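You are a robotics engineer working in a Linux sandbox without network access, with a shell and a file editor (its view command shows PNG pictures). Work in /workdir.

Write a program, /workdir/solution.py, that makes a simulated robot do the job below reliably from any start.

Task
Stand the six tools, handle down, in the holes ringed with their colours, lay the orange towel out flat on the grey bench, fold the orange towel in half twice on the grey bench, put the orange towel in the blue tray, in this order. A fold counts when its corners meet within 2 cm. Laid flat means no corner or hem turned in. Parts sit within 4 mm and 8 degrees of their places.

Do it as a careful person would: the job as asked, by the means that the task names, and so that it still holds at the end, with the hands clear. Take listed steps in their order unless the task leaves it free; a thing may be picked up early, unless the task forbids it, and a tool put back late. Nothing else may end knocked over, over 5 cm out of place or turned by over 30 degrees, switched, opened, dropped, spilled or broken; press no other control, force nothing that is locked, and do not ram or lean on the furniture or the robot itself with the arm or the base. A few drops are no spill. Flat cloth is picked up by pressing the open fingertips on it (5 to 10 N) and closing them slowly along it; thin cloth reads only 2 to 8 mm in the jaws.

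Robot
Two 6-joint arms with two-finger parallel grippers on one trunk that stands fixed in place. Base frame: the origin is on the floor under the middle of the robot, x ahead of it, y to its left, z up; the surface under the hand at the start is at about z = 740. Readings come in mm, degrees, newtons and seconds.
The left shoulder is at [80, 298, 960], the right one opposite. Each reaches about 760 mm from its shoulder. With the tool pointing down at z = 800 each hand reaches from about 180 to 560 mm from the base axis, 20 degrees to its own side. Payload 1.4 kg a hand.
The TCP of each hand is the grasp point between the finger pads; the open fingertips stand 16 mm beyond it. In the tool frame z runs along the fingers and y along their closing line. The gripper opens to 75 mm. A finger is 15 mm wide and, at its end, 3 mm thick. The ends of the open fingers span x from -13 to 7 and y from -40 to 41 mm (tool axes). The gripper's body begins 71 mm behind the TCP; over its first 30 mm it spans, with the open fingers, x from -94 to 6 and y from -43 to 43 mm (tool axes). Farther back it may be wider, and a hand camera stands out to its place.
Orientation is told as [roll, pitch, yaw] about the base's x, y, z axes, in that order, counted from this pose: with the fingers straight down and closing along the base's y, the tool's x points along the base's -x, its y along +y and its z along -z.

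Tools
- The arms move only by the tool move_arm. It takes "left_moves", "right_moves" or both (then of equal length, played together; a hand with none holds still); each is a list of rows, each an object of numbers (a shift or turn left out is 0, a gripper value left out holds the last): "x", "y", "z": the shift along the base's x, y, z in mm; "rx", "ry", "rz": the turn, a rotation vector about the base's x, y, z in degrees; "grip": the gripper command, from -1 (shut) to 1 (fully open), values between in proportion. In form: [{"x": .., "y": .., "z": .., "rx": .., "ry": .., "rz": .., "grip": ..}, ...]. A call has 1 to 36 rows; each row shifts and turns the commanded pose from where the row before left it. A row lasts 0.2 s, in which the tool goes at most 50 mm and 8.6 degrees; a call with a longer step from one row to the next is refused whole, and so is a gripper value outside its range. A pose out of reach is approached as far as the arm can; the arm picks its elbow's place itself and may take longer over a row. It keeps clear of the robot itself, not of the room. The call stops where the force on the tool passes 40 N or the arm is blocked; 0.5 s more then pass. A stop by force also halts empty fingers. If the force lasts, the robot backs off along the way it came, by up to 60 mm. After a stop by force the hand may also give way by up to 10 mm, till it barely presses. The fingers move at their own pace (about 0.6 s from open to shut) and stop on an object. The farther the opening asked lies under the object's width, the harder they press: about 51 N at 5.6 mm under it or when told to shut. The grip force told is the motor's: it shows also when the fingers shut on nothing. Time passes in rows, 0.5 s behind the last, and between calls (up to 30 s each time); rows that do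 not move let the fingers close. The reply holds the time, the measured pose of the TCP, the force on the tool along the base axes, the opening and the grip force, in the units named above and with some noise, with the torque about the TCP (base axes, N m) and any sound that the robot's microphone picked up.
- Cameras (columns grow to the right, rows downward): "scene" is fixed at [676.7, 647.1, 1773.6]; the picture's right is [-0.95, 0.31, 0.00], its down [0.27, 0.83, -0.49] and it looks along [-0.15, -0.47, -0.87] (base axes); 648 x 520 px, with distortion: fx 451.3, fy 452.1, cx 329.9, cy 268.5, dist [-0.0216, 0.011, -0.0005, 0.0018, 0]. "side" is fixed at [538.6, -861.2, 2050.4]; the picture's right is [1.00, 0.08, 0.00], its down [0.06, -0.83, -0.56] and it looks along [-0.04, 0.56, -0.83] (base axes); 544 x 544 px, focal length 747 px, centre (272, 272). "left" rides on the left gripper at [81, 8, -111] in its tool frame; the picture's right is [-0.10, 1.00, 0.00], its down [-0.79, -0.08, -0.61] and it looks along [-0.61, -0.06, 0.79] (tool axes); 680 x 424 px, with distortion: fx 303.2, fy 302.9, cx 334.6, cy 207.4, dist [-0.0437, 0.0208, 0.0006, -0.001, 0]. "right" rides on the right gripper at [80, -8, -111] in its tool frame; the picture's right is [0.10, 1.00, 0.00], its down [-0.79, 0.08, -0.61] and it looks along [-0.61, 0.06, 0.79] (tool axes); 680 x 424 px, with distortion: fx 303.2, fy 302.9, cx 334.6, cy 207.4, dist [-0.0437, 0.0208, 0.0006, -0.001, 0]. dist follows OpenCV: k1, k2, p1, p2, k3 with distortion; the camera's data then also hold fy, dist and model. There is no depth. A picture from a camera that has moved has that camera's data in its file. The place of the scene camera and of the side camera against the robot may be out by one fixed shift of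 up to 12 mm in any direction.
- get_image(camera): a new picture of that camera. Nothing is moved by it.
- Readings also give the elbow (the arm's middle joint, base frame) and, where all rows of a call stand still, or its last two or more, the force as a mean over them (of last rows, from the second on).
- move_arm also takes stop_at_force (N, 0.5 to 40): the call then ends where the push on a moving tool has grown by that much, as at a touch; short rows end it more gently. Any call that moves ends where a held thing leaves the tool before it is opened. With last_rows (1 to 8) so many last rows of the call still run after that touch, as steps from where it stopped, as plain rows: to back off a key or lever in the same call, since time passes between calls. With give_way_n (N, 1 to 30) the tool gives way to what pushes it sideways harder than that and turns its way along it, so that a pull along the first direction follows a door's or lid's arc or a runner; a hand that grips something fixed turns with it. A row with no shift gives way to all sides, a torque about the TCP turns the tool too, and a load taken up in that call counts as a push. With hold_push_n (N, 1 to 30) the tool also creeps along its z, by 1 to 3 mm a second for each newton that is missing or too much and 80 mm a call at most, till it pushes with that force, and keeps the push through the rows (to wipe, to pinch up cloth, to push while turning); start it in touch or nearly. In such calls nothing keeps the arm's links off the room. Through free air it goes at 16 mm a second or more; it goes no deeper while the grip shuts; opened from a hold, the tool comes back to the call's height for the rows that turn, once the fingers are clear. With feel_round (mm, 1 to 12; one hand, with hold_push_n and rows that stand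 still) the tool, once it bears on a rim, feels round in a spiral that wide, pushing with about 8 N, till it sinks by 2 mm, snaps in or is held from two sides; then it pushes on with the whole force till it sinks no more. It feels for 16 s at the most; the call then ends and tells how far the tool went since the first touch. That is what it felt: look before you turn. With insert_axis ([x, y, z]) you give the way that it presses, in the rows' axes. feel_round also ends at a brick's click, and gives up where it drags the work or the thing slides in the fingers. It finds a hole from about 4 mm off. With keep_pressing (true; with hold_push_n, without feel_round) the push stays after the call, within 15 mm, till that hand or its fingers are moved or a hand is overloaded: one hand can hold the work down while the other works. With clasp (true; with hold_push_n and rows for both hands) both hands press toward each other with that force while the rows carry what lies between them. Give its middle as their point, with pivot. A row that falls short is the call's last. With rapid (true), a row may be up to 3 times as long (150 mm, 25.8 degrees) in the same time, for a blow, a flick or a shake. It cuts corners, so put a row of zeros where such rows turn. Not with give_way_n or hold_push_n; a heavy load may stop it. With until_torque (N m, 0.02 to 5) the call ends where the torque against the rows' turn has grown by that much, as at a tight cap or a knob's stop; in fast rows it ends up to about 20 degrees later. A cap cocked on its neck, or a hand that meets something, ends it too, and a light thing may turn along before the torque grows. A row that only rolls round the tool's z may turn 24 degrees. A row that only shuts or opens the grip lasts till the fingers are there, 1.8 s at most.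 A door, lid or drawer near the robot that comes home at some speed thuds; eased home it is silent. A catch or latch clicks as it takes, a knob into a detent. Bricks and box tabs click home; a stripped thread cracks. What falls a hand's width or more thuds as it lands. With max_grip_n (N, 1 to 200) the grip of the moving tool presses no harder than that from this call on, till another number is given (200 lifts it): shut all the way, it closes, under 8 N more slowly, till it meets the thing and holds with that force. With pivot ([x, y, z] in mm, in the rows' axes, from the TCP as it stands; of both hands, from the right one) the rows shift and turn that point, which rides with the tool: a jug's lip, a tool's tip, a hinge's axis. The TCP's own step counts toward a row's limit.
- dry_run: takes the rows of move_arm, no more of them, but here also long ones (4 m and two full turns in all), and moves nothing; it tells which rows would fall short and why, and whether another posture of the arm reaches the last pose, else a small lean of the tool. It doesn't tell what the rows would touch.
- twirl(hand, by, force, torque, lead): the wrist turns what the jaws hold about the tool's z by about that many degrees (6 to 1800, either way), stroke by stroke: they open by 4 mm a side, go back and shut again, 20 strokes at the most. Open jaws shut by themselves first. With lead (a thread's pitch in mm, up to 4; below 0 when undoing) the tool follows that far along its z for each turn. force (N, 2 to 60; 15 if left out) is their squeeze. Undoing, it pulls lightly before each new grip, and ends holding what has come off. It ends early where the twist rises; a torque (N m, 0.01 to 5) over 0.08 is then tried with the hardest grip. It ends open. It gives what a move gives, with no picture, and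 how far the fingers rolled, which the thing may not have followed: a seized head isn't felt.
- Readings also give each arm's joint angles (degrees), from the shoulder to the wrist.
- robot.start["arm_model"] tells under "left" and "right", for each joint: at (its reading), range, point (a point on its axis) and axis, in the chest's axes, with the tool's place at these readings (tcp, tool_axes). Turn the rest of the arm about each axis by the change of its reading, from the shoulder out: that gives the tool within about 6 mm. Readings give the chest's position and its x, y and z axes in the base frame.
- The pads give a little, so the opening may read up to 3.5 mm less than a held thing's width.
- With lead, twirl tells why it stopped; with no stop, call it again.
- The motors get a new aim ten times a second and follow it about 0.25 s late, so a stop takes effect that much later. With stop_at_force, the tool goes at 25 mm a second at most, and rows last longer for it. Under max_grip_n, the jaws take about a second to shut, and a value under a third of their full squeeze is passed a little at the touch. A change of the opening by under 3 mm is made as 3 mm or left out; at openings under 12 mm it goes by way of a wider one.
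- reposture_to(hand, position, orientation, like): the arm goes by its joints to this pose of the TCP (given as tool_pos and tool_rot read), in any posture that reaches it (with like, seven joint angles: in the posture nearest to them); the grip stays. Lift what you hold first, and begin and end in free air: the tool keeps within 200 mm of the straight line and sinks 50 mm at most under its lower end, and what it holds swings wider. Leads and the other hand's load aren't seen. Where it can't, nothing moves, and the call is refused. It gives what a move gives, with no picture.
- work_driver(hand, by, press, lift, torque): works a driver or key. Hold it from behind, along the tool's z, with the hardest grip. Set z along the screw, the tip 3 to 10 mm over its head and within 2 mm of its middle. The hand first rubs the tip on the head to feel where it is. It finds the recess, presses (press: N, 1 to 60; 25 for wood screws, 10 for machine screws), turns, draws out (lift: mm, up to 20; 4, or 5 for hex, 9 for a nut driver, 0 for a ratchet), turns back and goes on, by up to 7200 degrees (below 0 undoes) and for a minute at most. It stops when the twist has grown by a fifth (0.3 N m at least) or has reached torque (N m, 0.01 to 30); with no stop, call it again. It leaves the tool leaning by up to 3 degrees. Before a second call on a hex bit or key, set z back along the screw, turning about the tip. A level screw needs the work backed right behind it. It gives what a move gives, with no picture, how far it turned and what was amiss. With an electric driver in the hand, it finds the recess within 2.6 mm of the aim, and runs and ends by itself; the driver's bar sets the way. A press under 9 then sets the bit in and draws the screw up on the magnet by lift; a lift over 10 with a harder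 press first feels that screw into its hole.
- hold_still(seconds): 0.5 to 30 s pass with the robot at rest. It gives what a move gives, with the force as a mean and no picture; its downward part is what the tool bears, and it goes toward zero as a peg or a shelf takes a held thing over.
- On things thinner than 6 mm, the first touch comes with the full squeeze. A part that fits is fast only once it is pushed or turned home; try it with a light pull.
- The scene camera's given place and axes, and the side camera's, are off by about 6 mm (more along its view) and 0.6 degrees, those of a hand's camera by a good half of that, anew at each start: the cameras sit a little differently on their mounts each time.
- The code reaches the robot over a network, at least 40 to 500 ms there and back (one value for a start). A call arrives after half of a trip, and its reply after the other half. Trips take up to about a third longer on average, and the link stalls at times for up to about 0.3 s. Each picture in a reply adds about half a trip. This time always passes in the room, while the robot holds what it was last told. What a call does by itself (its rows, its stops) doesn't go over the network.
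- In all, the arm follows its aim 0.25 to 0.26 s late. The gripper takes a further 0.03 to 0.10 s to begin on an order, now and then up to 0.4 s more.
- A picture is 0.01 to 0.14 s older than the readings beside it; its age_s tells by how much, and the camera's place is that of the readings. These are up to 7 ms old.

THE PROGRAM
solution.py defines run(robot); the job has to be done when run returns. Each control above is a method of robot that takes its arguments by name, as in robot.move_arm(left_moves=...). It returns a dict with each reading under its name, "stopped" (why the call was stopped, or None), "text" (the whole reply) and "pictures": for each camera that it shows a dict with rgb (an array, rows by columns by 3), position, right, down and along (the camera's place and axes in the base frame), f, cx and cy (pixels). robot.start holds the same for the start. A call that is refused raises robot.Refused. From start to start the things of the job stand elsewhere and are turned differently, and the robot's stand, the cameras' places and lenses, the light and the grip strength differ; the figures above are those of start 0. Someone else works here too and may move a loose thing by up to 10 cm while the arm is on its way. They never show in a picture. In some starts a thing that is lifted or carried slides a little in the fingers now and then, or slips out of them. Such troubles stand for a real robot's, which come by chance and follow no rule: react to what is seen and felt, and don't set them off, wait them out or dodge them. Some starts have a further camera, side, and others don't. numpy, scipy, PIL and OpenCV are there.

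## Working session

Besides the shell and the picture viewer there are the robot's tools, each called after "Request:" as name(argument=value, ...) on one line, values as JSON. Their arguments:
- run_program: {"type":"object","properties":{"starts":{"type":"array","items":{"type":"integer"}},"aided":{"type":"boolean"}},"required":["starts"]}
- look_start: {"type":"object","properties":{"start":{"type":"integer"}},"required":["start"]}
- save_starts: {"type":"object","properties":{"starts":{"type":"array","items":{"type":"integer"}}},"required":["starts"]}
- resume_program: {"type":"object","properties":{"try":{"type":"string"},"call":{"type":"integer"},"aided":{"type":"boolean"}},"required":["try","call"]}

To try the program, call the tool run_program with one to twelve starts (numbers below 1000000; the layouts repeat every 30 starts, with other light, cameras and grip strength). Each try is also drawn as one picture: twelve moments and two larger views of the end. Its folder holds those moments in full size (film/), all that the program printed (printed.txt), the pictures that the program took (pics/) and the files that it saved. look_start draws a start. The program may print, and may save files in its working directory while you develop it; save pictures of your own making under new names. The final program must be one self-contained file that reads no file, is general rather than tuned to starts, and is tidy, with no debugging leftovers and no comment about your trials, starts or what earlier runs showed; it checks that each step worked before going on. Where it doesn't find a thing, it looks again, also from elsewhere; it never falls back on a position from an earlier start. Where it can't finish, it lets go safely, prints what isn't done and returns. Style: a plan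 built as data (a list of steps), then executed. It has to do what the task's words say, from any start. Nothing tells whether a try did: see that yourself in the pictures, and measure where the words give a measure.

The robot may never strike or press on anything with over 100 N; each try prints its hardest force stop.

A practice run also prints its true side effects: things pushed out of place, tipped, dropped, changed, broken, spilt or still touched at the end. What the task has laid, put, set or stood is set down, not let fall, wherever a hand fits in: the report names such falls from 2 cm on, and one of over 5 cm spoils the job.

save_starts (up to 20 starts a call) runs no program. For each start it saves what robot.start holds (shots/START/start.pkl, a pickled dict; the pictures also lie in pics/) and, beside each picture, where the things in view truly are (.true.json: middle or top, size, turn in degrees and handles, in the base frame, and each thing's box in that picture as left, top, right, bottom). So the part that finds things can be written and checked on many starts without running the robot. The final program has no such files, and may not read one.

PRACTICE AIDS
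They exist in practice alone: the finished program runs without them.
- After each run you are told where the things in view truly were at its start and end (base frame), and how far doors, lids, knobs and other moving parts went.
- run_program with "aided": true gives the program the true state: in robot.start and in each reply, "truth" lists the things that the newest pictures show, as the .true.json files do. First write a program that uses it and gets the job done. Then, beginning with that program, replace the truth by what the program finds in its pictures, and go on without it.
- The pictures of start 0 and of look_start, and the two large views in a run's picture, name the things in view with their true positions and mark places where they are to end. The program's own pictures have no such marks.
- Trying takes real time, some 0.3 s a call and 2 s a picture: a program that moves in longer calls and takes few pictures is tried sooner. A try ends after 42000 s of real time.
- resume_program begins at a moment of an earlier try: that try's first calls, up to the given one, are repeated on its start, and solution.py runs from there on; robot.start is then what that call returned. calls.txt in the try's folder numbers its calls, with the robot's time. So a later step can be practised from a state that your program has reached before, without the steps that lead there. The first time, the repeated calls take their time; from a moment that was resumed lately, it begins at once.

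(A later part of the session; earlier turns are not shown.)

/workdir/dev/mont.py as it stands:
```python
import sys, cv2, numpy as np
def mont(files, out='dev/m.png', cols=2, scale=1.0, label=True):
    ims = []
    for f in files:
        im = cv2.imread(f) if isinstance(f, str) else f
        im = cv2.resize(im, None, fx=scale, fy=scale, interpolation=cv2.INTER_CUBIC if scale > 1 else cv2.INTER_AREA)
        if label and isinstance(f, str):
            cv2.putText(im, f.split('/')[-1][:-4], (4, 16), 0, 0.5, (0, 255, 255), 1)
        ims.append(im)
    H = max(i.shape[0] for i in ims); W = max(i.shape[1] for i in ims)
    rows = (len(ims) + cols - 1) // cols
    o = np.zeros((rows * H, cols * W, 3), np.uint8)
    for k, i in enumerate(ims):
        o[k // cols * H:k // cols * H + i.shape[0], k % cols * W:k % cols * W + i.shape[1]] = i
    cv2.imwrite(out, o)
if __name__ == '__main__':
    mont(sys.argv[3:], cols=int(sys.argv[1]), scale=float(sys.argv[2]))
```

```bash
cd /workdir/dev; cat src/30_board.py src/50_survey.py
```

```text
# ---------------------------------------------------------------- the tool board
# The board's frame lies on the bench under its middle, x toward the stand, y toward the handles' ends.

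BOARD_HALF, BOARD_TOP = np.array([170.0, 110.0]), 12.0
STAND_X, STAND_HALF, STAND_TOP = 136.2, np.array([27.0, 104.0]), 52.0
RING_PITCH, RING_RADIUS, HOLE_DEPTH = 34.0, 13.1, 32.0
NOTCH_X, NOTCH_Z = -149.8 + 43.0 * np.arange(6), 30.4
HANDLE_RADIUS, HANDLE_LENGTH, HANDLE_END_Y = 6.5, 110.0, 80.0
TOOL_LENGTH, HEAD_RADIUS, END_RADIUS = 155.0, 11.0, 4.0
RAIL_Y, RAIL_TOP = (-12.0, 60.0), 28.0
# Direction in Lab space in which each colour stands out from wood, stone and bench.
CONTRAST = {'red': (0, 1, 0), 'yellow': (0.2, 0, 1), 'green': (0, -1, 0), 'blue': (0, 0, -1), 'purple': (0, 0.6, -0.8),
            'black': (-0.6, 0, -0.8), 'wood': (0, 0, 1), 'stone': (1, 0, 0)}
COLOURS = ('red', 'blue', 'yellow', 'green', 'purple', 'black')


def hole_place(index):
    return np.array([STAND_X, (index - 2.5) * RING_PITCH, STAND_TOP])


def board_outline(grow=0.0):
    return np.array([[-1, -1, 0], [1, -1, 0], [1, 1, 0], [-1, 1, 0]]) * np.append(BOARD_HALF + grow, 0)


class Outline:
    """Model edges: points, tangents, the direction into the thing, and its colour contrast."""

    def __init__(self):
        self.rows = []

    def line(self, a, b, count, inward, colour):
        a, b = np.asarray(a, float), np.asarray(b, float)
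        for s in (np.arange(count) + 0.5) / count:
            self.rows.append([a + s * (b - a), unit(b - a), inward, CONTRAST[colour]])

    def ring(self, centre, colour):
        for a in np.arange(14) * 360 / 14:
            self.rows.append([centre + RING_RADIUS * along(a), along(a + 90), -along(a), CONTRAST[colour]])

    def handle(self, end, axis, eye, colour, count=10, with_end=False):
        """The two flanks of a handle, the rim at its ferrule and perhaps its end, as seen from eye."""
        toward = eye - end - (eye - end) @ axis * axis
        near = HANDLE_RADIUS / max(length(toward), 2 * HANDLE_RADIUS)
        toward = unit(toward)
        side = np.cross(axis, toward)
        for sign in (-1, 1):
            normal = near * toward + sign * np.sqrt(1 - near ** 2) * side
            flank = end + HANDLE_RADIUS * normal
            self.line(flank + 6 * axis, flank + (HANDLE_LENGTH - 5) * axis, count, -normal, colour)
        rim = end + HANDLE_LENGTH * axis
        for a in (-0.5, 0.0, 0.5):
            normal = np.cos(a) * toward + np.sin(a) * side
            self.rows.append([rim + HANDLE_RADIUS * normal, np.cross(axis, normal), -axis, CONTRAST[colour]])
            if with_end:
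                normal = normal * np.sign((eye - end) @ axis)
                self.rows.append([end + END_RADIUS * normal, np.cross(axis, normal), axis, CONTRAST[colour]])

    def arrays(self):
        return np.array(self.rows, float).reshape(-1, 4, 3).transpose(1, 0, 2)


def board_edges(eye, lying):
    """What a camera at eye sees of the board and of the handles that lie on it."""
    out = Outline()
    bx, by = BOARD_HALF
    if eye[0] > -bx:
        out.line((-bx, 10 - by, BOARD_TOP), (-bx, by - 10, BOARD_TOP), 14, (1, 0, 0), 'wood')
    for s in (-1, 1):
        if s * eye[1] < by:
            out.line((10 - bx, s * by, BOARD_TOP), (95, s * by, BOARD_TOP), 16, (0, -s, 0), 'wood')
    for colour, (end, axis) in lying.items():
        out.handle(end, axis, eye, colour)
    return out.arrays()


def stand_edges(eye, rings):
    """What a camera at eye sees of the stand and its rings."""
    out = Outline()
    sx, sy = STAND_HALF
    if eye[0] < STAND_X - sx:
        out.line((STAND_X - sx, 6 - sy, BOARD_TOP), (STAND_X - sx, sy - 6, BOARD_TOP), 10, (0, 0, 1), 'stone')
    for s in (-1, 1):
        if s * (eye[0] - STAND_X) < sx:
            out.line((STAND_X + s * sx, 6 - sy, STAND_TOP), (STAND_X + s * sx, sy - 6, STAND_TOP), 14, (-s, 0, 0), 'stone')
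        if s * eye[1] < sy:
            out.line((STAND_X + 3 - sx, s * sy, STAND_TOP), (STAND_X + sx - 3, s * sy, STAND_TOP), 6, (0, -s, 0), 'stone')
    for colour, index in rings.items():
        out.ring(hole_place(index) + 0.2 * UP, colour)
    return out.arrays()


def match_edges(view, pose, edges, reach, by_colour):
    """Picture places and normals of the model edges that were found, and which those are."""
    points, tangents, inward, contrast = edges
    signs = None
    if by_colour:
        uv = view.project(points, pose)
        tangent, inside = view.project(points + tangents, pose) - uv, view.project(points + inward, pose) - uv
        signs = contrast * np.sign(tangent[:, 1] * inside[:, 0] - tangent[:, 0] * inside[:, 1])[:, None]
    uv, normal, found = view.edges(points, tangents, reach, pose, signs)
    return uv[found], normal[found], found


def fit_camera(view, guess, spread, model, reaches):
    """Camera pose in the frame of the model's edges, its information matrix, and the count and share of edges that agree."""
    x = np.zeros(6)
    for reach in reaches:
        pose = nudged(guess, x)
        edges = model(pose[0])
        uv, normal, found = match_edges(view, pose, edges, reach, reach > 3)
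        points = edges[0][found]
        noise = max(reach / 5, 0.4)

        def misfit(y):
            across = ((view.project(points, nudged(guess, y)) - uv) * normal).sum(1) / noise
            return np.concatenate([np.sign(across) * np.sqrt(np.log1p(across ** 2)), y / spread])

        solved = least_squares(misfit, x, method='lm', max_nfev=150)
        x = solved.x
    agree = int((abs(solved.fun[:-6]) < 1.15).sum())
    return nudged(guess, x), solved.jac.T @ solved.jac, agree, agree / max(view.sees(edges[0], nudged(guess, x)).sum(), 1)


def standing_out(plan, views, colours, z, blur):
    """A plan of where these colours show at the height z in narrow patches, by the mean of the views."""
    laid = sum(plan.lay(view, sum(colour_mask(view, c) for c in colours).astype(np.float32), BENCH + z) for view in views)
    laid = laid / np.maximum(sum(plan.lay(view, view.free, BENCH + z) for view in views), min(len(views), 2))
    return cv2.GaussianBlur(laid, (0, 0), blur) - cv2.GaussianBlur(laid, (0, 0), 5)


def best_match(plan, layers, marks, yaws):
    """The score, place and heading at which the layers are highest under their marks."""
    best = (-np.inf, None, None)
    for yaw in yaws:
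        score = 0
        for layer, points in zip(layers, marks):
            kernel = np.zeros((97, 97), np.float32)
            np.add.at(kernel, tuple(np.round((np.array(points) @ rz(yaw).T)[:, :2] / plan.cell + 48).astype(int).T), 1)
            score = score + cv2.filter2D(layer, -1, kernel, borderType=cv2.BORDER_CONSTANT)
        k = np.unravel_index(score.argmax(), score.shape)
        best = max(best, (score[k], plan.xy[k], yaw), key=lambda b: b[0])
    return best


def search_board(view):
    """Rough place and heading of the board, and a score from 0 to 1, by the row of handles and the row of rings."""
    plan = Plan((100, -250), (900, 700), 4.0)
    layers = [standing_out(plan, [view], COLOURS[:-1], z, blur) for z, blur in ((NOTCH_Z, 1.3), (STAND_TOP, 1.5))]
    marks = [[(x, y, 0) for x in NOTCH_X[:-1] for y in np.linspace(-24, 72, 7)], [hole_place(k) for k in range(6) for _ in range(4)]]
    score, xy, yaw = best_match(plan, layers, marks, range(-60, 61, 3))
    return xy, yaw, score / 22


def search_stand(view, rings):
    """Rough place and heading of the stand's frame, by its rings in their order."""
    plan = Plan((100, -250), (900, 700), 4.0)
    layers = [standing_out(plan, [view], [colour], STAND_TOP, 1.0) for colour in COLOURS[:-1]]
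    marks = [[hole_place(rings[colour]) + 10 * along(a) for a in range(0, 360, 45)] for colour in COLOURS[:-1]]
    return best_match(plan, layers, marks, range(-75, 76, 3))[1:]


def align_colours(view, pose, marks, reach=70):
    """The camera's pose, turned so that the points marked for each colour fall on that colour."""
    layers = {}
    for colour in marks:
        mask = colour_mask(view, colour).astype(np.float32)
        layers[colour] = cv2.GaussianBlur(mask, (0, 0), 2.0) - cv2.GaussianBlur(mask, (0, 0), 9.0)
    shifts = np.stack(np.meshgrid(*[np.arange(-reach, reach + 1, 2.0)] * 2), -1).reshape(-1, 1, 2)
    best = (-np.inf, None, None)
    for roll in (0, -2, 2, -4, 4, -6, 6):
        rolled = pose[0], pose[1] @ rz(roll)
        score = sum(np.sqrt(np.maximum(sample(layers[c], view.project(points, rolled) + shifts).mean(1), 0)) for c, points in marks.items())
        best = max(best, (score.max(), rolled, shifts[score.argmax()]), key=lambda b: b[0])
    points = np.vstack(list(marks.values()))
    rays = view.rays(view.project(points, best[1]) + best[2]) @ view.pose[1]
    return pose[0], Rotation.align_vectors(unit(points - pose[0]), rays)[0].as_matrix()


def read_colours(view, xy, yaw):
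    """For each colour but black, how much of it shows in each notch and on each ring."""
    notches = [[(x + dx, y, NOTCH_Z) for dx in (-4, 0, 4) for y in np.linspace(-20, 70, 8)] for x in NOTCH_X]
    rings = [[hole_place(k) + r * along(a) for r in (8, 11) for a in range(0, 360, 30)] for k in range(6)]
    spots = view.project(np.array(notches + rings) @ rz(yaw).T + at_height(xy, BENCH))
    return np.array([sample(colour_mask(view, c).astype(np.float32), spots).mean(1) for c in COLOURS[:-1]])


def assign_colours(amounts):
    """The place of each colour among six; black is where no other is."""
    return dict(zip(COLOURS, linear_sum_assignment(np.vstack([amounts, np.zeros(6)]), maximize=True)[1].tolist()))


def find_fingertips(views):
    """The tips of the two open fingers: what stays dark through several pictures of one hand."""
    grey = np.percentile([v.rgb[140:235].max(2).astype(np.float32) for v in views], 80, axis=0)
    tips = []
    for u0, u1 in ((215, 305), (365, 465)):
        crop = cv2.resize(grey[:, u0:u1], None, fx=4, fy=4, interpolation=cv2.INTER_CUBIC)
        dark = crop < (np.percentile(crop[-40:], 15) + np.percentile(crop[:120], 15)) / 2
        labels = cv2.connectedComponents(cv2.morphologyEx(dark.astype(np.uint8), cv2.MORPH_OPEN, np.ones((5, 5))))[1]
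        v, u = np.nonzero(labels == np.bincount(labels[-8:].ravel(), minlength=2)[1:].argmax() + 1)
        if not len(v):
            return None
        tips.append([u0 + (u[v < v.min() + 16].mean() + 0.5) / 4, 140 + v.min() / 4])
    return np.array(tips)


# ---------------------------------------------------------------- what stands on the bench

PLATFORM = (0, 0, 828), (168, 435, 35)  # middle and half size of the slab that the arms stand on
TRAY_HALF, TRAY_WALL, TRAY_TOP, TRAY_FLOOR = np.array([150.0, 120.0]), 6.0, 30.0, 4.0


def box_gap(points, centre, half):
    outside = abs(points - centre) - half
    return length(np.maximum(outside, 0)) + np.minimum(outside.max(-1), 0)


def tool_gap(points, handle):
    end, axis = handle
    s = np.clip((points - end) @ axis, 0, TOOL_LENGTH)
    return length(points - end - np.outer(s, axis)) - np.where(s > HANDLE_LENGTH + 15, HEAD_RADIUS, HANDLE_RADIUS)


def level_pose(xy, yaw):
    return at_height(xy, BENCH), rz(yaw)


class Fixture:
    """A rigid thing with a frame of its own, which pictures of its edges keep up to date."""
    middle = np.zeros(3)

    def __init__(self, pose):
        self.pose = pose

    @property
    def yaw(self):
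        return heading(self.pose[1][:, 0])

    def to_base(self, points):
        return self.pose[0] + np.asarray(points, float) @ self.pose[1].T

    def to_local(self, points):
        return (np.asarray(points, float) - self.pose[0]) @ self.pose[1]

    def placed(self, pose):
        return chain(self.pose, pose)

    def anchor(self, view, guesses=()):
        """The thing's frame as the view shows it, or None; it is sought where it was and at the guessed frames."""
        trials = [(self.pose, 3.0, 0.5, (6, 4, 3, 2)), (self.pose, 4.0, 0.5, (16, 10, 6, 4, 3, 2))]
        trials += [(guess, 12.0, 1.5, (12, 8, 5, 3, 2)) for guess in guesses]
        best = (None, None, 0, 0.0)
        for frame, shift, twist, reaches in trials:
            fit = fit_camera(view, chain(undo(frame), view.pose), np.repeat([shift, twist], 3), self.edges, reaches)
            best = max(best, fit, key=lambda f: f[2])
            if best[3] > 0.85:
                break
        pose, _, agree, share = best
        frame = chain(view.pose, undo(pose)) if agree >= 22 and share > 0.5 else None
        LOG('   anchor', type(self).__name__, view.name, agree, share, frame and frame[0] + frame[1] @ self.middle - self.to_base(self.middle))
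        if frame and agree >= 50:
            R = rz(heading(frame[1][:, 0]))
            self.pose = frame[0] + (frame[1] - R) @ self.middle, R
        return frame


class Board(Fixture):
    """The board: which tool belongs in which notch, and where the tools lie that do not stand yet."""

    def __init__(self, pose, notches):
        super().__init__(pose)
        self.notches = notches
        self.lying = {colour: self.in_notch(colour) for colour in COLOURS}

    def in_notch(self, colour):
        return np.array([NOTCH_X[self.notches[colour]], HANDLE_END_Y, NOTCH_Z]), np.array([0.0, -1.0, 0.0])

    def edges(self, eye):
        return board_edges(eye, self.lying)

    def gap(self, points, but=None):
        points = self.to_local(points)
        return np.min([box_gap(points, (0, 0, 0), (*BOARD_HALF, BOARD_TOP)), box_gap(points, (STAND_X, 0, 0), (*STAND_HALF, STAND_TOP))]
                      + [box_gap(points, (-40, y, 0), (130, 4, RAIL_TOP)) for y in RAIL_Y]
                      + [tool_gap(points, handle) for colour, handle in self.lying.items() if colour != but], axis=0)


class Stand(Fixture):
    """The stand, in the frame that the board has while the stand is at its place on it."""
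    middle = np.array([STAND_X, 0.0, STAND_TOP])

    def __init__(self, pose, rings):
        super().__init__(pose)
        self.rings, self.filled = rings, set()

    def hole(self, colour):
        return hole_place(self.rings[colour])

    def in_hole(self, colour):
        return self.hole(colour) - HOLE_DEPTH * UP, UP

    def edges(self, eye):
        return stand_edges(eye, self.rings)

    def gap(self, points):
        points = self.to_local(points)
        return np.min([box_gap(points, (STAND_X, 0, 0), (*STAND_HALF, STAND_TOP))] + [tool_gap(points, self.in_hole(c)) for c in self.filled], axis=0)


class Tray(Fixture):
    """The tray, in a frame on the bench under its middle, x along its length; its place is x, y and heading."""

    def __init__(self, place):
        super().__init__(level_pose(place, place[2]))
        self.place, self.corners = np.array(place, float), rectangle(self.pose[0], place[2], TRAY_HALF)

    def is_near(self, other, distance, angle):
        return length(self.pose[0] - other.pose[0]) < distance and abs(wrap(self.yaw - other.yaw, 180)) < angle

    def gap(self, points):
        points = self.to_local(points)
        wall = abs(box_gap(points[:, :2], 0, TRAY_HALF - TRAY_WALL / 2)) - TRAY_WALL / 2
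        return np.maximum(wall, points[:, 2] - TRAY_TOP)


class Scene:
    """The robot and all that is known about the bench."""

    def __init__(self, robot):
        self.rig = Rig(robot)
        self.board = self.stand = self.tray = None
        self.workplace = np.array([260.0, 0.0])  # the middle of the flat towel's near hem
        self.tray_moved = np.zeros(3)  # the shift and turn that the robot has given the tray
        self.tray_booked = None  # the tray as it was last seen from afar; close views place it a little differently
        self.tray_touched = False  # whether the robot may have moved it since
        self.towel = None  # its corners, while it lies flat or folded
        self.pickups = 0  # how often it was taken up as a heap
        self.turns = 0  # how often it was slid round since it was folded
        self.open_side = None  # the heading in which its own corners lie, while it is folded
        self.gaps = {}  # how far apart these were last seen in each folded state
        self.trim = self.overshoot = 0.0  # how much farther the second fold is laid, and how far too far it then came to lie
        self.holds = {}  # for each hand with cloth, its axes while the cloth runs from it along the base's x

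    def book_tray(self):
        if self.tray_touched:
            self.tray_moved += self.tray.place - self.tray_booked.place
            self.tray_moved[2] = wrap(self.tray_moved[2], 180)
        self.tray_booked, self.tray_touched = self.tray, False

    @property
    def tray_home(self):
        """The tray as it would stand without the robot's doing."""
        return Tray(self.tray_booked.place - self.tray_moved)

    def gap(self, points, but=None):
        """How far each point is from the rigid things on the bench."""
        return np.min([self.board.gap(points, but)] + [thing.gap(points) for thing in (self.stand, self.tray) if thing and thing is not but], axis=0)

    def clearance(self, points, but=None):
        """The least distance of these points from the bench and the rigid things on it."""
        return min(points[:, 2].min() - BENCH, self.gap(points, but).min())

    def room(self, arm, pose, opening, other=None, but=None):
        """The least distance of an arm from the things, the robot and the other arm; the fingertips may touch the bench."""
        centres, radii = body_of(arm.side, pose, opening)
        gaps = np.minimum(self.gap(centres, but), box_gap(centres, *PLATFORM))
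        behind_tips = (centres - pose[0]) @ pose[1][:, 2] < -20
        room = min((gaps - radii).min(), centres[behind_tips, 2].min() - BENCH)
        if other is not None:
            others, sizes = body_of(-arm.side, other, 45)
            apart = cdist(centres, others) - radii[:, None] - sizes
            room = min(room, apart.min() - 6, apart[1:4].min() - 20, apart[:, 1:4].min() - 20)
        return room


# ---------------------------------------------------------------- finding the board and calibrating on it

def viewing_pose(arm, target, distance, yaw, roll=0.0):
    """A hand pose that shows the target in the free upper half of the picture, as nearly from above as the arm allows."""
    for lean in range(0, 70, 4):
        R = hand_axes(yaw, lean, roll)
        pose = target - distance * R @ unit([-0.43, 0, 0.9]) - R @ arm.mount()[0], R
        if arm.slack(pose) > 6 and pose[0][0] > 200 and pose[0][2] > BENCH + 120:
            return pose
    return None


def sight_board(view, board, stand):
    """The camera's pose against the untouched board from this picture alone, with its information matrix, or None."""
    marks = {c: np.array([end + s * axis for s in np.linspace(8, HANDLE_LENGTH - 8, 8)] + [stand.hole(c) + 10 * along(a) for a in range(0, 360, 60)])
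             for c, (end, axis) in board.lying.items() if c != 'black'}
    pose = align_colours(view, chain(undo(board.pose), view.pose), marks)
    for spread, reaches in (((10.0, 1.5), (8, 5, 3) if view.name in SIDES else (4, 3)), ((30.0, 4.0), (3, 2))):
        pose, information, agree, share = fit_camera(view, pose, np.repeat(spread, 3), lambda eye: np.hstack([board.edges(eye), stand.edges(eye)]), reaches)
    LOG('  sight', view.name, agree, share)
    return (pose, information) if agree > 70 and share > 0.7 else None


def calibrate(rig, place, sightings, fingertips):
    """Fits the board's place, the arms' errors and the fixed cameras to all sightings of the board at once."""
    names = list(rig.arms) + list(rig.fixed)
    spreads = [ARM_ERROR_SPREAD if name in rig.arms else np.repeat([6.0, 0.5], 3) for name in names]
    cuts = np.cumsum([3] + [len(s) for s in spreads])[:-1]
    floor = np.diag(np.repeat([0.7, 0.15], 3) ** 2)
    weights = [np.linalg.cholesky(np.linalg.inv(3 * np.linalg.inv(information) + floor)).T for _, _, information in sightings]

    def misfit(x):
        place, *errors = np.split(x, cuts)
        errors, trial = dict(zip(names, errors)), undo(level_pose(place, place[2]))
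        out = [x[3:] / np.concatenate(spreads)]
        for (view, seen, _), weight in zip(sightings, weights):
            e = errors[view.name]
            if view.name in rig.arms:
                arm = rig.arms[view.name]
                pose = chain(trial, arm.camera(forward(arm.side, arm.true_joints(*view.joints, e)), e))
            else:
                pose = chain(trial, nudged(view.pose, e))
            out.append(weight @ np.append(pose[0] - seen[0], turn_of(pose[1] @ seen[1].T)))
        for view, tips in fingertips:
            out.append((view.project(FINGERTIPS, rig.arms[view.name].mount(errors[view.name])) - tips).ravel() / 0.8)
        return np.concatenate(out)

    solved = least_squares(misfit, np.append(place, np.zeros(sum(map(len, spreads)))), loss='soft_l1', f_scale=2.0, max_nfev=25)
    misses = length(solved.fun[len(solved.x) - 3:][:6 * len(sightings)].reshape(-1, 6))
    if misses.max() > 8 and len(sightings) > 6:
        return calibrate(rig, place, [s for s, miss in zip(sightings, misses) if miss < misses.max()], fingertips)
    place, *errors = np.split(solved.x, cuts)
    return level_pose(place, place[2]), dict(zip(names, errors)), solved.fun


def rest_pose(arm):
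    """Raised at its own side, out of the cameras' and the other arm's way."""
    return np.array([260.0, 400.0 * arm.side, 1020.0]), hand_axes(25 * arm.side, 20)


def look_at(rig, arm, target, distance, swerve=0.0):
    """A picture of the target from above by this hand, or None if it is out of the arm's range."""
    poses = (viewing_pose(arm, target, distance, heading(target - arm_base(arm.side)) + swerve - more * arm.side) for more in (0, 45, 90, -45, -90))
    pose = next((pose for pose in poses if pose), None)
    if pose is None:
        return None
    rig.move({arm: [raised(arm.pose, max(pose[0][2] - arm.pose[0][2], 0)), (at_height(pose[0], max(pose[0][2], BENCH + 215)), pose[1])]}, straight=False, rest=4)
    return rig.look(arm.name)


def withdraw(rig):
    """Raises both hands and takes them to their rest."""
    rig.move({arm: [raised(arm.pose, max(BENCH + 215 - arm.pose[0][2], 0))] for arm in rig.arms.values()}, rest=0)
    rig.move({arm: [rest_pose(arm)] for arm in rig.arms.values()}, straight=False, rest=3)


# Looks at the board by each hand: the place along it, the distance, the hand's heading and its roll.
SURVEY_SHOTS = {'left': ((-20, 330, 0, 0), (20, 260, -45, 10), (60, 250, 30, -12), (-60, 260, 85, 0), (10, 250, 70, -25), (0, 280, 110, 15)),
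                'right': ((-20, 430, 55, 0), (30, 380, 25, 20), (0, 380, 95, -10), (-30, 420, 75, 15), (0, 400, 45, -15), (20, 330, 65, 5))}


def locate_board(rig):
    """The rough frame of the board, from the fixed cameras and, if need be, from several places of the left hand."""
    views = [rig.look(name) for name in list(rig.fixed) + ['left']]
    for xy in ((430, 280), (430, 80), (560, 400), None):
        place, yaw, score = max((search_board(view) for view in views), key=lambda found: found[2])
        if score > 0.45 or xy is None and score > 0.3:
            return level_pose(place, yaw), views
        views += [view for view in [xy and look_at(rig, rig.left, at_height(xy, BENCH), 400)] if view]
    raise Failure('the tool board is not in view')


def survey(scene):
    """Finds the board, reads its colours, looks at it from several sides with each hand, and calibrates."""
    rig = scene.rig
    rig.move({arm: [rest_pose(arm)] for arm in rig.arms.values()}, straight=False, openings=dict.fromkeys(rig.arms.values(), FULL_OPENING), rest=3)
    for attempt in range(3):
        frame, views = locate_board(rig)
        for arm in (rig.right, rig.left):
            for x, distance, yaw, roll in SURVEY_SHOTS[arm.name]:
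                pose = viewing_pose(arm, frame[0] + frame[1] @ [x, 0, NOTCH_Z], distance - 25 * attempt, yaw + 7 * attempt, roll)
                if pose is not None:
                    rig.move({arm: [pose]}, straight=False, rest=4)
                    views.append(rig.look(arm.name))
            if arm is rig.right:
                rig.move({arm: [rest_pose(arm)]}, straight=False)
        if learn_from(scene, views) or attempt == 2 and scene.board:
            return
        withdraw(rig)
    raise Failure('the tool board cannot be made out')


def learn_from(scene, views):
    """Reads the colours' order and calibrates; tells whether each hand saw the board often enough."""
    rig = scene.rig
    found = [(view, *search_board(view)) for view in views if view.name == 'left']
    place = np.median([(*xy, yaw) for _, xy, yaw, _ in found], axis=0)
    amounts = sum(score * (length(xy - place[:2]) < 25) * read_colours(view, xy, yaw) for view, xy, yaw, score in found)
    board, stand = Board(level_pose(place, place[2]), assign_colours(amounts[:, :6])), Stand(None, assign_colours(amounts[:, 6:]))
    sightings = [(view, *seen) for view in views for seen in [sight_board(view, board, stand)] if seen]
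    counts = [sum(view.name == name for view, _, _ in sightings) for name in SIDES]
    if counts[0] < 2:
        return False
    fingertips = []
    for arm in rig.arms.values():
        own = [view for view in views if view.name == arm.name]
        tips = find_fingertips(own) if len(own) > 3 else None
        if tips is not None and length(tips - own[0].project(FINGERTIPS, arm.given_mount)).max() < 30:
            fingertips.append((own[0], tips))
    board.pose, errors, fun = calibrate(rig, place, sightings, fingertips)
    stand.pose, scene.board, scene.stand = board.pose, board, stand
    for name, error in errors.items():
        if name in rig.arms:
            rig.arms[name].errors = error
        else:
            rig.fixed[name] = nudged(rig.fixed[name], error)
    LOG('survey', len(views), ''.join(v.name[0] for v, _, _ in sightings), len(fingertips), board.pose[0], board.yaw, 'cost', (fun ** 2).sum(), len(fun), errors)
    return min(counts) >= 3
```

```bash
cd /workdir/dev; cat src/60_tools.py; sed -n 1,6p src/74_flatten.py
```

```text
# ---------------------------------------------------------------- standing the tools
# A handle is given as (end, axis): the middle of its free end, and the direction from there to the head.

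GRASP_LEAN, GRASP_OPENING, LET_GO_OPENING = 22.0, 34.0, 26.0
# A handle that meets the near rim slides in as the wrist yields, one on the far rim jams: so aim a little short.
HOLE_AIM = np.array([-0.6, 0.0, 0.0])


def handle_in(frame, handle):
    return frame[0] + frame[1] @ handle[0], frame[1] @ handle[1]


def handle_scores(views, colour, ends, axes, first=2.0):
    """For each of many handles, how well the views show its colour on it, from first on, and none around it: 1 at best."""
    s = np.arange(first, HANDLE_LENGTH - 1, 3.0)
    total = count = 0
    for view in views:
        mask = cv2.GaussianBlur(colour_mask(view, colour).astype(np.float32), (0, 0), 0.8)
        side = unit(np.cross(axes, ends - view.pose[0]))[:, None]

        def amount(image, stations, offsets):
            return sum(sample(image, view.project(ends[:, None] + stations[:, None] * axes[:, None] + o * side)).sum(1) for o in offsets) / len(offsets)

        shown = amount(view.free, s, (-3.5, 0, 3.5))
        beyond = np.array([-3.0, -6, -9, HANDLE_LENGTH + 4, HANDLE_LENGTH + 8])[0 if first < 5 else 3:]
        total = total + 1.5 * amount(mask, s, (-3.5, 0, 3.5)) - 0.5 * shown - amount(mask, s, (-10, 10)) - amount(mask, beyond, (0,))
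        count = count + shown
    return total / max(count.max(), 8)


def fit_handle(views, colour, handle, frame, spread, with_end=True):
    """Fits a handle to the edges in the views; spread tells its freedom in the frame's axes. Also tells the share of edges that agree."""
    middle = handle[0] + HANDLE_LENGTH / 2 * handle[1]

    def trial(x):
        axis = turn(frame @ x[3:]) @ handle[1]
        return middle + frame @ x[:3] - HANDLE_LENGTH / 2 * axis, axis

    def edges_in(view, x):
        outline = Outline()
        outline.handle(*trial(x), view.pose[0], colour, 20, with_end)
        return outline.arrays()

    x = np.zeros(6)
    for reach in (7, 4, 3, 2):
        matches = [match_edges(view, view.pose, edges_in(view, x), reach, reach > 2) for view in views]

        def misfit(y):
            across = np.concatenate([((view.project(edges_in(view, y)[0][found]) - uv) * normal).sum(1)
                                     for view, (uv, normal, found) in zip(views, matches)]) / max(reach / 5, 0.5)
            return np.concatenate([np.sign(across) * np.sqrt(np.log1p(across ** 2)), y / spread])

        solved = least_squares(misfit, x, method='lm', max_nfev=60)
        x = solved.x
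    in_view = sum(view.sees(edges_in(view, x)[0]).sum() for view in views)
    return trial(x), (abs(solved.fun[:-6]) < 1.3).sum() / max(in_view, 20)


def lying_handle(views, colour, middle, yaw):
    """The handle that lies near this middle and heading, from two views or more; or None."""
    rng = np.random.default_rng(0)
    mean, spread = np.array([*middle, yaw, 0.0]), np.array([9, 9, 12, 6, 7.0])
    for _ in range(6):
        x = mean + spread * rng.standard_normal((1200, 5))
        axes = np.column_stack([np.cos(np.radians(x[:, 3])), np.sin(np.radians(x[:, 3])), np.tan(np.radians(x[:, 4]))])
        axes = unit(axes)
        scores = handle_scores(views, colour, x[:, :3] - HANDLE_LENGTH / 2 * axes, axes)
        elite = x[np.argsort(scores)[-40:]]
        mean, spread = elite.mean(0), 1.3 * elite.std(0) + 0.2
    k = scores.argmax()
    middle, axis = x[k, :3], axes[k]

    def head_shows(way):
        line = middle + np.outer(np.arange(4.0, 32, 2) + HANDLE_LENGTH / 2, way)
        side = 17 * unit(np.cross(way, UP))
        shown = [sample(v.lab, v.project(np.array([line - side / 6, line, line + side / 6, line - side, line + side]))) for v in views]
        return np.mean([length(s[:3, None] - s[None, 3:]).min(1).mean() for s in shown])

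    axis = max((axis, -axis), key=head_shows)
    (end, axis), share = fit_handle(views, colour, (middle - HANDLE_LENGTH / 2 * axis, axis), np.eye(3), np.full(6, 3.0))
    LOG('  candidate', middle, yaw, scores[k], share, end, axis * 57.3)
    above_bench = min(end[2], end[2] + HANDLE_LENGTH * axis[2]) > BENCH - 4
    return (end, axis) if scores[k] > 0.45 and share > 0.55 and above_bench else None


def find_fixtures(scene):
    """Looks for the stand and the board anew; returns the views."""
    rig, board, stand = scene.rig, scene.board, scene.stand
    withdraw(rig)
    views = [rig.look(name) for name in rig.fixed]
    found = set()
    for fixture, shift, swerve in ((stand, 0, 20), (board, 0, -20), (stand, -90, 40), (stand, 90, -30)):
        if fixture not in found:
            view = look_at(rig, rig.left, fixture.to_base(fixture.middle + [0, shift, 0]), 360, swerve)
            if view:
                views.append(view)
                if stand.anchor(view, [level_pose(*search_stand(view, stand.rings))]):
                    found.add(stand)
                if board.anchor(view, [stand.pose, level_pose(*search_board(view)[:2])]):
                    found.add(board)
    if stand not in found:
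        raise Failure('the stand is not in view')
    return views


def likely_places(scene, colour, views):
    """Middles and headings at which a tool may lie: in its notch, where the views show its colour, and where further views do."""
    end, axis = handle_in(scene.board.pose, scene.board.in_notch(colour))
    yield end + HANDLE_LENGTH / 2 * axis, heading(axis)
    plan, marks = Plan((120, -200), (860, 560), 4.0), [[(s, 0, 0) for s in np.linspace(-48, 48, 13)]]
    for further in ((), ((350, 50), (600, 50), (350, 430), (600, 430))):
        views = views + [view for xy in further for view in [look_at(scene.rig, scene.rig.left, at_height(xy, BENCH), 400)] if view]
        layers = {z: standing_out(plan, views, [colour], z, 1.0) for z in (7, 19, 31, 43)}
        for _ in range(3):
            (_, xy, yaw), z = max(((best_match(plan, [layer], marks, range(0, 180, 8)), z) for z, layer in layers.items()), key=lambda b: b[0][0])
            yield at_height(xy, BENCH + z), yaw
            for layer in layers.values():
                layer[length(plan.xy - xy) < 40] = 0


def find_tool(scene, colour, views):
    """Finds a tool that is not where it was, by looking at the likely places from close by."""
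    rig, board = scene.rig, scene.board
    board.lying.pop(colour, None)
    for middle, yaw in likely_places(scene, colour, views):
        close = [view for swerve in (-40, 40) for view in [look_at(rig, rig.left, middle, 270, swerve)] if view]
        handle = len(close) == 2 and lying_handle(close, colour, middle, yaw)
        if handle:
            board.lying[colour] = handle_in(undo(board.pose), handle)
            return
    raise Failure('it is nowhere to be seen')


def platform_room(arm, pose):
    centres, radii = body_of(arm.side, pose, GRASP_OPENING)
    return (box_gap(centres, *PLATFORM) - radii).min()


def plan_grasp(scene, colour, handle, stations):
    """The hand's pose that takes this handle with most room and reach, with the camera toward the handle's end; or None."""
    end, axis = handle
    level = along(heading(axis))
    points = np.vstack([gripper_points(GRASP_OPENING), gripper_points(2 * HANDLE_RADIUS)])
    best = (-4.0, None)
    for roll in (0, -8, 8, -16, 16, -24, 24, -34, 34):
        tilt = swing_onto(level, axis) @ turn(roll * level)
        R = tilt @ hand_axes(heading(axis), -GRASP_LEAN)
        for station in stations:
            for height in (4, 7, 10, 12):
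                pose = end + station * axis + height * tilt @ UP, R
                reach = min(scene.rig.left.slack(raised(pose, up)) for up in (0, 60))
                if reach > 2:
                    room = scene.clearance(pose[0] + points @ R.T, but=colour)
                    merit = min(room, 3.5) + 0.2 * min(reach, 10) - 0.03 * abs(roll) - 0.3 * height + 0.06 * (station - stations[0])
                    if merit > best[0]:
                        centres, radii = body_of(scene.rig.left.side, pose, GRASP_OPENING)
                        merit += 0.3 * min((scene.stand.gap(centres[:9]) - radii[:9]).min() - 8, 0) + 0.4 * min(platform_room(scene.rig.left, pose) - 12, 0)
                        best = max(best, (merit, pose, room, reach, roll, station, height), key=lambda b: b[0])
    LOG('  grasp', best[0], *best[2:])
    return best[1]


def is_holding(arm):
    return 1.0 < arm.width < 22


def holds_tool(arm):
    return 7 < arm.width < 16


def take_tool(scene, colour):
    """Picks up a lying tool; returns its handle in the hand's frame."""
    rig, board, arm = scene.rig, scene.board, scene.rig.left
    end, axis = handle = handle_in(board.pose, board.lying[colour])
    grasp = (plan_grasp(scene, colour, handle, (50, 56, 62, 68))
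             or plan_grasp(scene, colour, (end + HANDLE_LENGTH * axis, -axis), (48, 54, 60)))
    if grasp is None:
        raise Failure('the hand cannot get at it')
    held = handle_in(undo(grasp), handle)
    hover = raised(grasp, 55)
    above = at_height(hover[0], max(hover[0][2] + 40, min(arm.pose[0][2], BENCH + 170))), hover[1]
    rig.move({arm: [above], rig.right: [rest_pose(rig.right)]}, straight=False, openings={arm: GRASP_OPENING}, rest=0)
    rig.move({arm: [hover]}, rest=3)
    view = rig.look('left')
    if abs(board.lying[colour][0] - board.in_notch(colour)[0]).max() < 8:
        handle = handle_in(board.anchor(view) or board.pose, board.lying[colour])
    seen, share = fit_handle([view], colour, handle, rz(heading(axis)), np.array([8, 3, 0.5, 0.3, 0.3, 2.0]))
    score = handle_scores([view], colour, seen[0][None], seen[1][None])[0]
    LOG('  lying', seen[0] - handle[0], seen[1] * 57.3, share, score)
    if share < 0.5 or score < 0.25:
        raise Failure('it has moved')
    R = swing_onto(axis, seen[1]) @ grasp[1]
    grasp = seen[0] - R @ held[0], R
    arrived = (rig.move({arm: [raised(grasp, 25)]}, speed=90, rest=2) and rig.settle({arm: raised(grasp, 25)}, 2.0, weights=(1, 1, 0.4)) < 8
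               and rig.move({arm: [grasp]}, speed=50, rest=2) and rig.settle({arm: grasp}, 1.3) < 3.5)
    LOG('  settled', arrived, arm.pose[0] - grasp[0])
    if arrived:
        rig.grip([arm], [24, 16, 0], rest=2)
    if not (arrived and holds_tool(arm)):
        rig.grip([arm], [GRASP_OPENING], rest=2)
        rig.move({arm: [raised(grasp, 55)]}, speed=60)
        raise Failure('the fingers do not get hold of it')
    end, axis = handle_in(undo(arm.pose), seen)
    del board.lying[colour]
    rig.move({arm: [raised(grasp, 25)]}, speed=60, rest=0)
    return end * [1, 0, 1], unit(axis * [1, 0, 1])


def lay_tool_back(scene, colour, held):
    """Lays the held tool into its notch and lets go."""
    rig, board, arm = scene.rig, scene.board, scene.rig.left
    end, axis = handle_in(board.pose, board.in_notch(colour))
    R = hand_axes(heading(axis) + (180 if held[1][0] > 0 else 0), -GRASP_LEAN)
    R = swing_onto(R @ held[1], axis) @ R
    goal = max(((end + 2 * UP - R @ held[0], R) for R in [turn(roll * axis) @ R for roll in (0, -12, 12, -24, 24)]),
               key=lambda pose: min(arm.slack(pose), platform_room(arm, pose), 8))
    rig.move({arm: [raised(arm.pose, max(BENCH + 150 - arm.pose[0][2], 0)), raised(goal, 110)]}, straight=False, rest=0)
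    for height in (25, 0):
        rig.move({arm: [raised(goal, height)]}, speed=70, rest=2)
        rig.settle({arm: raised(goal, height)}, 2.0, tries=2)
    rig.grip([arm], [18, GRASP_OPENING], rest=2)
    rig.move({arm: [raised(goal, 70)]})
    board.lying[colour] = board.in_notch(colour)


def watching_pose(scene, colour):
    """Where the right hand sees a hole from the side, past the tools that stand."""
    stand, arm = scene.stand, scene.rig.right
    target, R = stand.to_base(stand.hole(colour) + 20 * UP), hand_axes(stand.yaw + 58, 50)
    poses = [(target - distance * R @ unit([-0.43, 0, 0.9]) - R @ arm.mount()[0], R) for distance in range(300, 520, 20)]
    return next((pose for pose in poses if arm.slack(pose) > 5), rest_pose(arm))


def upright_pose(held, end):
    """The hand's pose, in the stand's frame, that holds the tool upright with its handle's end at this place."""
    R = hand_axes(0, 90 - GRASP_LEAN)
    R = swing_onto(R @ held[1], UP) @ R
    return end - R @ held[0], R


def measure_held(scene, colour, held):
    """Looks at the held tool with both hands; returns its handle in the hand's frame, and the stand's frame if the left hand saw it."""
    rig, stand, arm = scene.rig, scene.stand, scene.rig.left
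    views = [rig.look('right'), rig.look('left')]
    if not holds_tool(arm):
        raise Failure('it has slipped out of the fingers')
    DUMP('held', ([copy.deepcopy(v) for v in views], stand, held, colour, arm))
    aside = stand.anchor(views[0])
    if aside is None:
        raise Failure('the stand has moved')
    frame = stand.anchor(views[1])
    views[0].pose = chain(frame or aside, chain(undo(aside), views[0].pose))
    parts = [arm.pose[0] + part @ arm.pose[1].T for part in gripper_parts(arm.width + 2)]
    ring = stand.to_base([stand.hole(colour) + (RING_RADIUS + 1) * along(a) for a in range(0, 360, 30)])
    views[0].hide(parts + [ring])
    views[1].hide([np.vstack(parts[3:6] + parts[8:11]), ring])
    slips = np.array([(angle, slide) for angle in range(-30, 31, 2) for slide in range(-30, 31, 2)])
    ends, axes = np.array([handle_in((arm.pose[0], arm.pose[1] @ ry(a)), (held[0] + s * held[1], held[1])) for a, s in slips]).transpose(1, 0, 2)
    scores = handle_scores(views, colour, ends, axes) - 0.002 * abs(slips).sum(1)
    k = scores.argmax()
    seen, share = fit_handle(views, colour, (ends[k], axes[k]), arm.pose[1], np.array([3, 1.5, 3, 1.5, 4, 1.5]))
    found = handle_in(undo(arm.pose), seen)
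    over = handle_in(undo(frame or aside), seen)
    LOG('  measured', scores[k], share, found[0], found[1] * 57.3, 'over hole', over[0] - stand.hole(colour), over[1] * 57.3, frame is None)
    if scores[k] < 0.25:
        raise Failure('it does not sit in the fingers as it should')
    return found, frame


def aim_at_hole(scene, colour, held):
    """Looks and corrects until the handle's end is just over its hole."""
    rig, stand, arm = scene.rig, scene.stand, scene.rig.left
    aim = stand.hole(colour) + HOLE_AIM
    for attempt in range(7):
        held, seen = measure_held(scene, colour, held)
        frame = seen or stand.pose
        end, axis = handle_in(undo(frame), handle_in(arm.pose, held))
        miss = end - aim
        near = length(axis[:2]) < 0.04 and miss[2] < 12
        if seen and near and abs(miss[0]) < 1.8 + 0.1 * attempt and abs(miss[1]) < 1.0 + 0.1 * attempt:
            break
        goal = chain(frame, upright_pose(held, aim + 6 * UP))
        fine = near and length(miss[:2]) < 5
        if not fine:
            rig.move({arm: [raised(goal, max(miss[2] - 14, 0)), goal]}, speed=50, rest=2)
        rig.settle({arm: goal}, 0.7 if fine else 1.0, held[0], (1, 1, 0.4), swing=not fine)
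    return held, frame


def lower_into_hole(scene, colour, held, frame):
    """Lowers the handle to the bottom of the hole, as far as the hand has room; tells whether it went in."""
    rig, arm = scene.rig, scene.rig.left
    aim, above = scene.stand.hole(colour) + HOLE_AIM, arm.pose

    def miss():
        return handle_in(undo(frame), handle_in(arm.pose, held))[0] - aim

    def pose_at(ahead, depth):
        return above[0] + frame[1] @ [ahead - first[0], 0, -depth - first[2]], above[1]

    first = miss()
    for ahead, depth in ((0, 8), (-3, 9), (0, 13)):
        rig.move({arm: [pose_at(ahead, depth)]}, speed=25, rest=2)
        LOG('  down', depth, miss(), arm.force)
        if miss()[2] < -5.5:
            break
    else:
        rig.move({arm: [raised(above, 3)]}, speed=40, rest=2)
        return False
    points = gripper_points(LET_GO_OPENING) @ above[1].T
    deepest = next((d for d in np.arange(HOLE_DEPTH - 1, 18, -1) if scene.clearance(pose_at(0, d)[0] + points) > 2.5), 18)
    for depth in (17, deepest):
        rig.move({arm: [pose_at(0.4, depth)]}, speed=25, rest=2)
    LOG('  down', depth, miss(), arm.force)
    return miss()[2] < -12


def put_in_hole(scene, colour, held):
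    """Turns the held tool upright, sets it down in its hole, and backs away."""
    rig, stand, arm = scene.rig, scene.stand, scene.rig.left
    hole, watch = stand.hole(colour), watching_pose(scene, colour)
    rig.move({arm: [raised(arm.pose, max(BENCH + 115 - arm.pose[0][2], 0))] + [stand.placed(upright_pose(held, hole + way)) for way in ([-65, 0, 50], 25 * UP)],
              rig.right: [rig.right.pose, pose_between(rig.right.pose, watch, 0.6), watch]}, speed=120, rest=3)
    for _ in range(4):
        held, frame = aim_at_hole(scene, colour, held)
        if lower_into_hole(scene, colour, held, frame):
            break
    else:
        raise Failure('it does not go into its hole')
    rig.grip([arm], [17, LET_GO_OPENING], rest=2)
    (p, R), back = arm.pose, -along(stand.yaw)
    rig.move({arm: [(p + 35 * back + 16 * UP, R), (p + 70 * back + 70 * UP, R)]}, speed=70, rest=1)


def stands_in_hole(scene, colour, view):
    frame = scene.stand.anchor(view)
    if frame is None:
        return False
    end, axis = handle_in(frame, scene.stand.in_hole(colour))
    axes = unit(axis + [(x, y, 0) for x in (-0.03, 0, 0.03) for y in (-0.03, 0, 0.03)])
    score = handle_scores([view], colour, np.tile(end, (len(axes), 1)), axes, HOLE_DEPTH + 4).max()
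    LOG('  STANDS', colour, score, [(o['tilt'], o['foot_top_z'][0]) for n, o in _STATE['truth'].items() if n.startswith(colour + ' ') and 'tray' not in n])
    return score > 0.4


def stand_tool(scene, colour, trouble=None):
    """Stands one tool in its hole, looking for things anew whenever they are not as expected."""
    rig, arm = scene.rig, scene.rig.left
    held = None
    for attempt in range(6):
        try:
            if trouble:
                views = find_fixtures(scene)
                if held and not is_holding(arm):
                    held = None
                if held and (attempt >= 3 or not holds_tool(arm)):
                    held = lay_tool_back(scene, colour, held)
                if not held:
                    rig.move({arm: [rest_pose(arm)], rig.right: [watching_pose(scene, colour)]}, straight=False, openings={arm: FULL_OPENING}, rest=3)
                    if any(stands_in_hole(scene, colour, view) for view in [rig.look('right'), *views] if view.name in SIDES):
                        break
                    rig.move({rig.right: [rest_pose(rig.right)]}, straight=False)
                    find_tool(scene, colour, views)
            held = held or take_tool(scene, colour)
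            if held[1][0] > 0:
                held = lay_tool_back(scene, colour, held)
                held = take_tool(scene, colour)
            put_in_hole(scene, colour, held)
            held = None
            if stands_in_hole(scene, colour, rig.look('right')):
                break
            raise Failure('it does not stand in its hole')
        except TROUBLES as failure:
            trouble = failure
            LOG('TROUBLE', colour, failure, '' if isinstance(failure, Failure) else traceback.format_exc())
    else:
        if held and is_holding(arm):
            lay_tool_back(scene, colour, held)
        raise trouble
    scene.stand.filled.add(colour)


def check_tools(scene):
    """Looks whether all tools still stand, and sees to those that do not seem to."""
    rig, stand = scene.rig, scene.stand
    middle = min(COLOURS, key=lambda colour: abs(stand.hole(colour)[1]))
    travel(scene, {rig.left: rest_pose(rig.left), rig.right: watching_pose(scene, middle)})
    view = rig.look('right')
    for colour in [colour for colour in COLOURS if not stands_in_hole(scene, colour, view)]:
        stand.filled.discard(colour)
        stand_tool(scene, colour, Failure('it does not stand any more'))


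# ---------------------------------------------------------------- laying the towel flat
# Hung by one corner, the towel shows the opposite one; held by both and trailed, it shows the other two.
# Held by a hem and trailed, it lays the opposite hem out clean. Places are given against the workplace.
```

```bash
cd /workdir/dev; cat y1.py; cat ed.py; cat env.py; ls; ls ../runs | tail -20
```

```text
exec(open('/workdir/dev/env.py').read())
out=[]
for f in sorted(glob.glob('/workdir/runs/08[5-8]_*/d*_peer.pkl')):
    d=load(f)
    try: (above,beside),corner,outward,floor,top,_,S=d
    except Exception as e: print(f,len(d)); continue
    layers=round((top-1-floor)/6)
    if above is None or not S.any(): continue
    try: plan,stack=around_corner(above,corner,top)
    except Failure: continue
    shading = plan.lay(above, np.log(above.rgb[..., :2].astype(np.float32).sum(2) + 10), top)
    fine, coarse = (np.dstack(np.gradient(cv2.GaussianBlur(shading, (0, 0), s), plan.cell)) for s in (1.6, 5.6))
    steps = length(fine - coarse)
    even = steps < max(3.5 * np.median(steps[stack]), 0.008)
    upper = largest_patch(cv2.morphologyEx((stack & even).astype(np.uint8), cv2.MORPH_OPEN, disc(12)) > 0)
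    pts=layer_corners(above,corner,outward,top)
    if beside:
        try: pts.append(outmost(*around_corner(beside, pts[2], floor - 2), outward - 22))
        except Failure: continue
    m=cdist(pts,pts).max()-HEM_BULGE[layers]
    if beside and length(pts[4]-pts[2])<3.5: m=99
    if layers==2:
        k=(0,1) if length(S[0,:2]-corner[:2])<length(S[2,:2]-corner[:2]) else (2,3)
        true=length(S[k[0],:2]-S[k[1],:2]); side='AB'[k[0]//2]; off=(S[k[1]]-S[k[0]])
    else:
        true=cdist(S[:,:2],S[:,:2]).max(); side='Q' if floor==BENCH else 'T'; off=S[2]-S[0]
    rgb=plan.lay(above,above.rgb.astype(np.float32),top) if 0 else np.dstack([plan.lay(above,above.rgb[...,c].astype(np.float32),top) for c in range(3)])
    out.append(dict(f=f,side=side,m=m,true=true,off=off,share=upper.sum()/stack.sum(),area=upper.sum()/4,pts=np.array(pts),S=S,outward=outward,rgb=rgb.astype(np.uint8),upper=upper,stack=stack,xy=plan.xy.astype(np.float32),corner=corner))
pickle.dump(out,open('/tmp/peers.pkl','wb'))
for side in 'ABQT':
    R=[o for o in out if o['side']==side]; print(side,len(R))
    for o in sorted(R,key=lambda o:o['m']):
        if o['m']<=20.5 and (o['true']>20 or o['share']<.55): print('  ',o['f'][14:],'m %.1f true %.1f'%(o['m'],o['true']),o['off'],'share %.2f area %d'%(o['share'],o['area']))
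    print('  share pct',np.percentile([o['share']*100 for o in R if o['true']<=20],[0,5,25,50,100]))
    for lo,hi in ((0,12),(12,15),(15,17),(17,18),(18,19),(19,20),(20,22),(22,25),(25,100)):
        T=np.array([o['true'] for o in R if lo<o['m']<=hi]); print('  m',lo,hi,len(T),'ok',(T<=20).sum(),np.sort(T).round().astype(int).tolist())
def sub(f,a,b,n=1):
    f='/workdir/dev/src/'+f if '/' not in f else f
    s=open(f).read(); assert a in s,(f,a); open(f,'w').write(s.replace(a,b) if n==0 else s.replace(a,b,n))
def cut(f,a,b,new):
    "replace from the start of a up to (not including) b; b=None: to the end"
    f='/workdir/dev/src/'+f if '/' not in f else f
    s=open(f).read(); i=s.index(a); j=len(s) if b is None else s.index(b,i+1); open(f,'w').write(s[:i]+new+s[j:])
import glob, sys
sys.path.insert(0, '/workdir/dev')
for _f in sorted(glob.glob('/workdir/dev/src/[0-9]*.py')) + ['/workdir/dev/devlib.py']:
    exec(compile(open(_f).read(), _f, 'exec'))
ALIAS()
from mont import mont
def LOG(*a): print(*[round(float(x), 2) if isinstance(x, (float, np.floating)) else x for x in a])
def SAVE(name, image): pass
def DUMP(name, thing): pass
def load(f): return pickle.load(open(f, 'rb'))
import json
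def picture_of(f):
    p = json.load(open(f[:-4] + '.json')); p['rgb'] = cv2.imread(f)[..., ::-1].copy(); return p
class Replay:
    "gives the pictures of a run in their order"
    def __init__(self, run):
        self.start = load('/workdir/shots/%s/start.pkl' % run.split('start')[1])
        self.files = [f for f in sorted(glob.glob('/workdir/runs/%s/pics/*.png' % run)) if not os.path.basename(f).startswith('000')]
    def get_image(self, camera):
        f = self.files.pop(0); assert camera in os.path.basename(f), (f, camera)
        return {'pictures': {camera: picture_of(f)}}
def survey_views(run, n=14):
    r = Replay(run); rig = Rig(r); views = []
    while len(views) < n:
        name = os.path.basename(r.files[0])[:-4].split('_')[-1]
        if name == 'right' and len(views) > 4 and views[-1].name == 'left': break
        views.append(rig.look(name))
    return rig, views
class Fake:
    "a robot that goes exactly where it is told"
    Refused = Exception
    def __init__(self, scene): self.scene = scene
def fake(scene):
    rig = scene.rig
    def play(aims, grips=None, rest=0, **k):
        for a in aims:
            a.aim = aims[a][-1]; a.q = a.aim.copy()
            if grips and a in grips: a.width = max(grips[a][-1], 4)
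        return True
    rig.play = play
    for a in rig.arms.values(): a.aims = lambda track: track
G.pkl
a1.py
a2.py
a3.py
a4.py
a5.py
a6.py
a7.py
a8.py
a9.py
b1.py
b2.py
b3.py
b4.py
b5.py
b6.py
b7.py
b8.py
build.sh
c1.py
c2.py
c3.py
c4.py
c5.py
chain.py
chain2.py
chain3.py
chain4.py
chain5.py
chain6.py
chain7.py
crop.py
d1.py
d2.py
devlib.py
e1.py
ed.py
env.py
f1.py
f2.py
fits.pkl
fp.py
full.py
g1.py
g2.py
g3.py
h.py
h1.py
h2.py
k1.py
k2.py
kin0.py
last.sh
lay.py
layouts.py
m.png
m1.png
m2.png
mont.py
p1.py
p10.py
p2.py
p3.py
p4.py
p5.py
p6.py
p7.py
p8.py
p9.py
pick.py
q.py
q1.py
q2.py
q3.py
q4.py
q5.py
r1.py
r2.py
s.py
s2.py
s3.py
s4.py
s5.py
show.py
src
src_048
src_049
src_050
src_051
src_052
src_056
src_056pre
src_057
src_068
src_083
src_084
src_085
src_086
src_087
t1.py
t10.py
t11.py
t12.py
t13.py
t14.py
t15.py
t16.py
t2.py
t3.py
t4.py
t5.py
t6.py
t7.py
t8.py
t9.py
top.py
u1.py
u2.py
u3.py
u4.py
u5.py
v.py
vis0.py
w1.py
w2.py
w3.py
w4.py
x1.py
x2.py
x3.py
x4.py
x5.py
y1.py
y2.py
y3.py
y4.py
y5.py
z.py
z2.py
z3.py
087_start245
087_start246
087_start247
087_start248
087_start249
087_start251
087_start254
087_start255
088_start270
088_start271
088_start272
088_start273
088_start275
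088_start276
088_start277
088_start278
088_start279
088_start281
088_start282
088_start283
```

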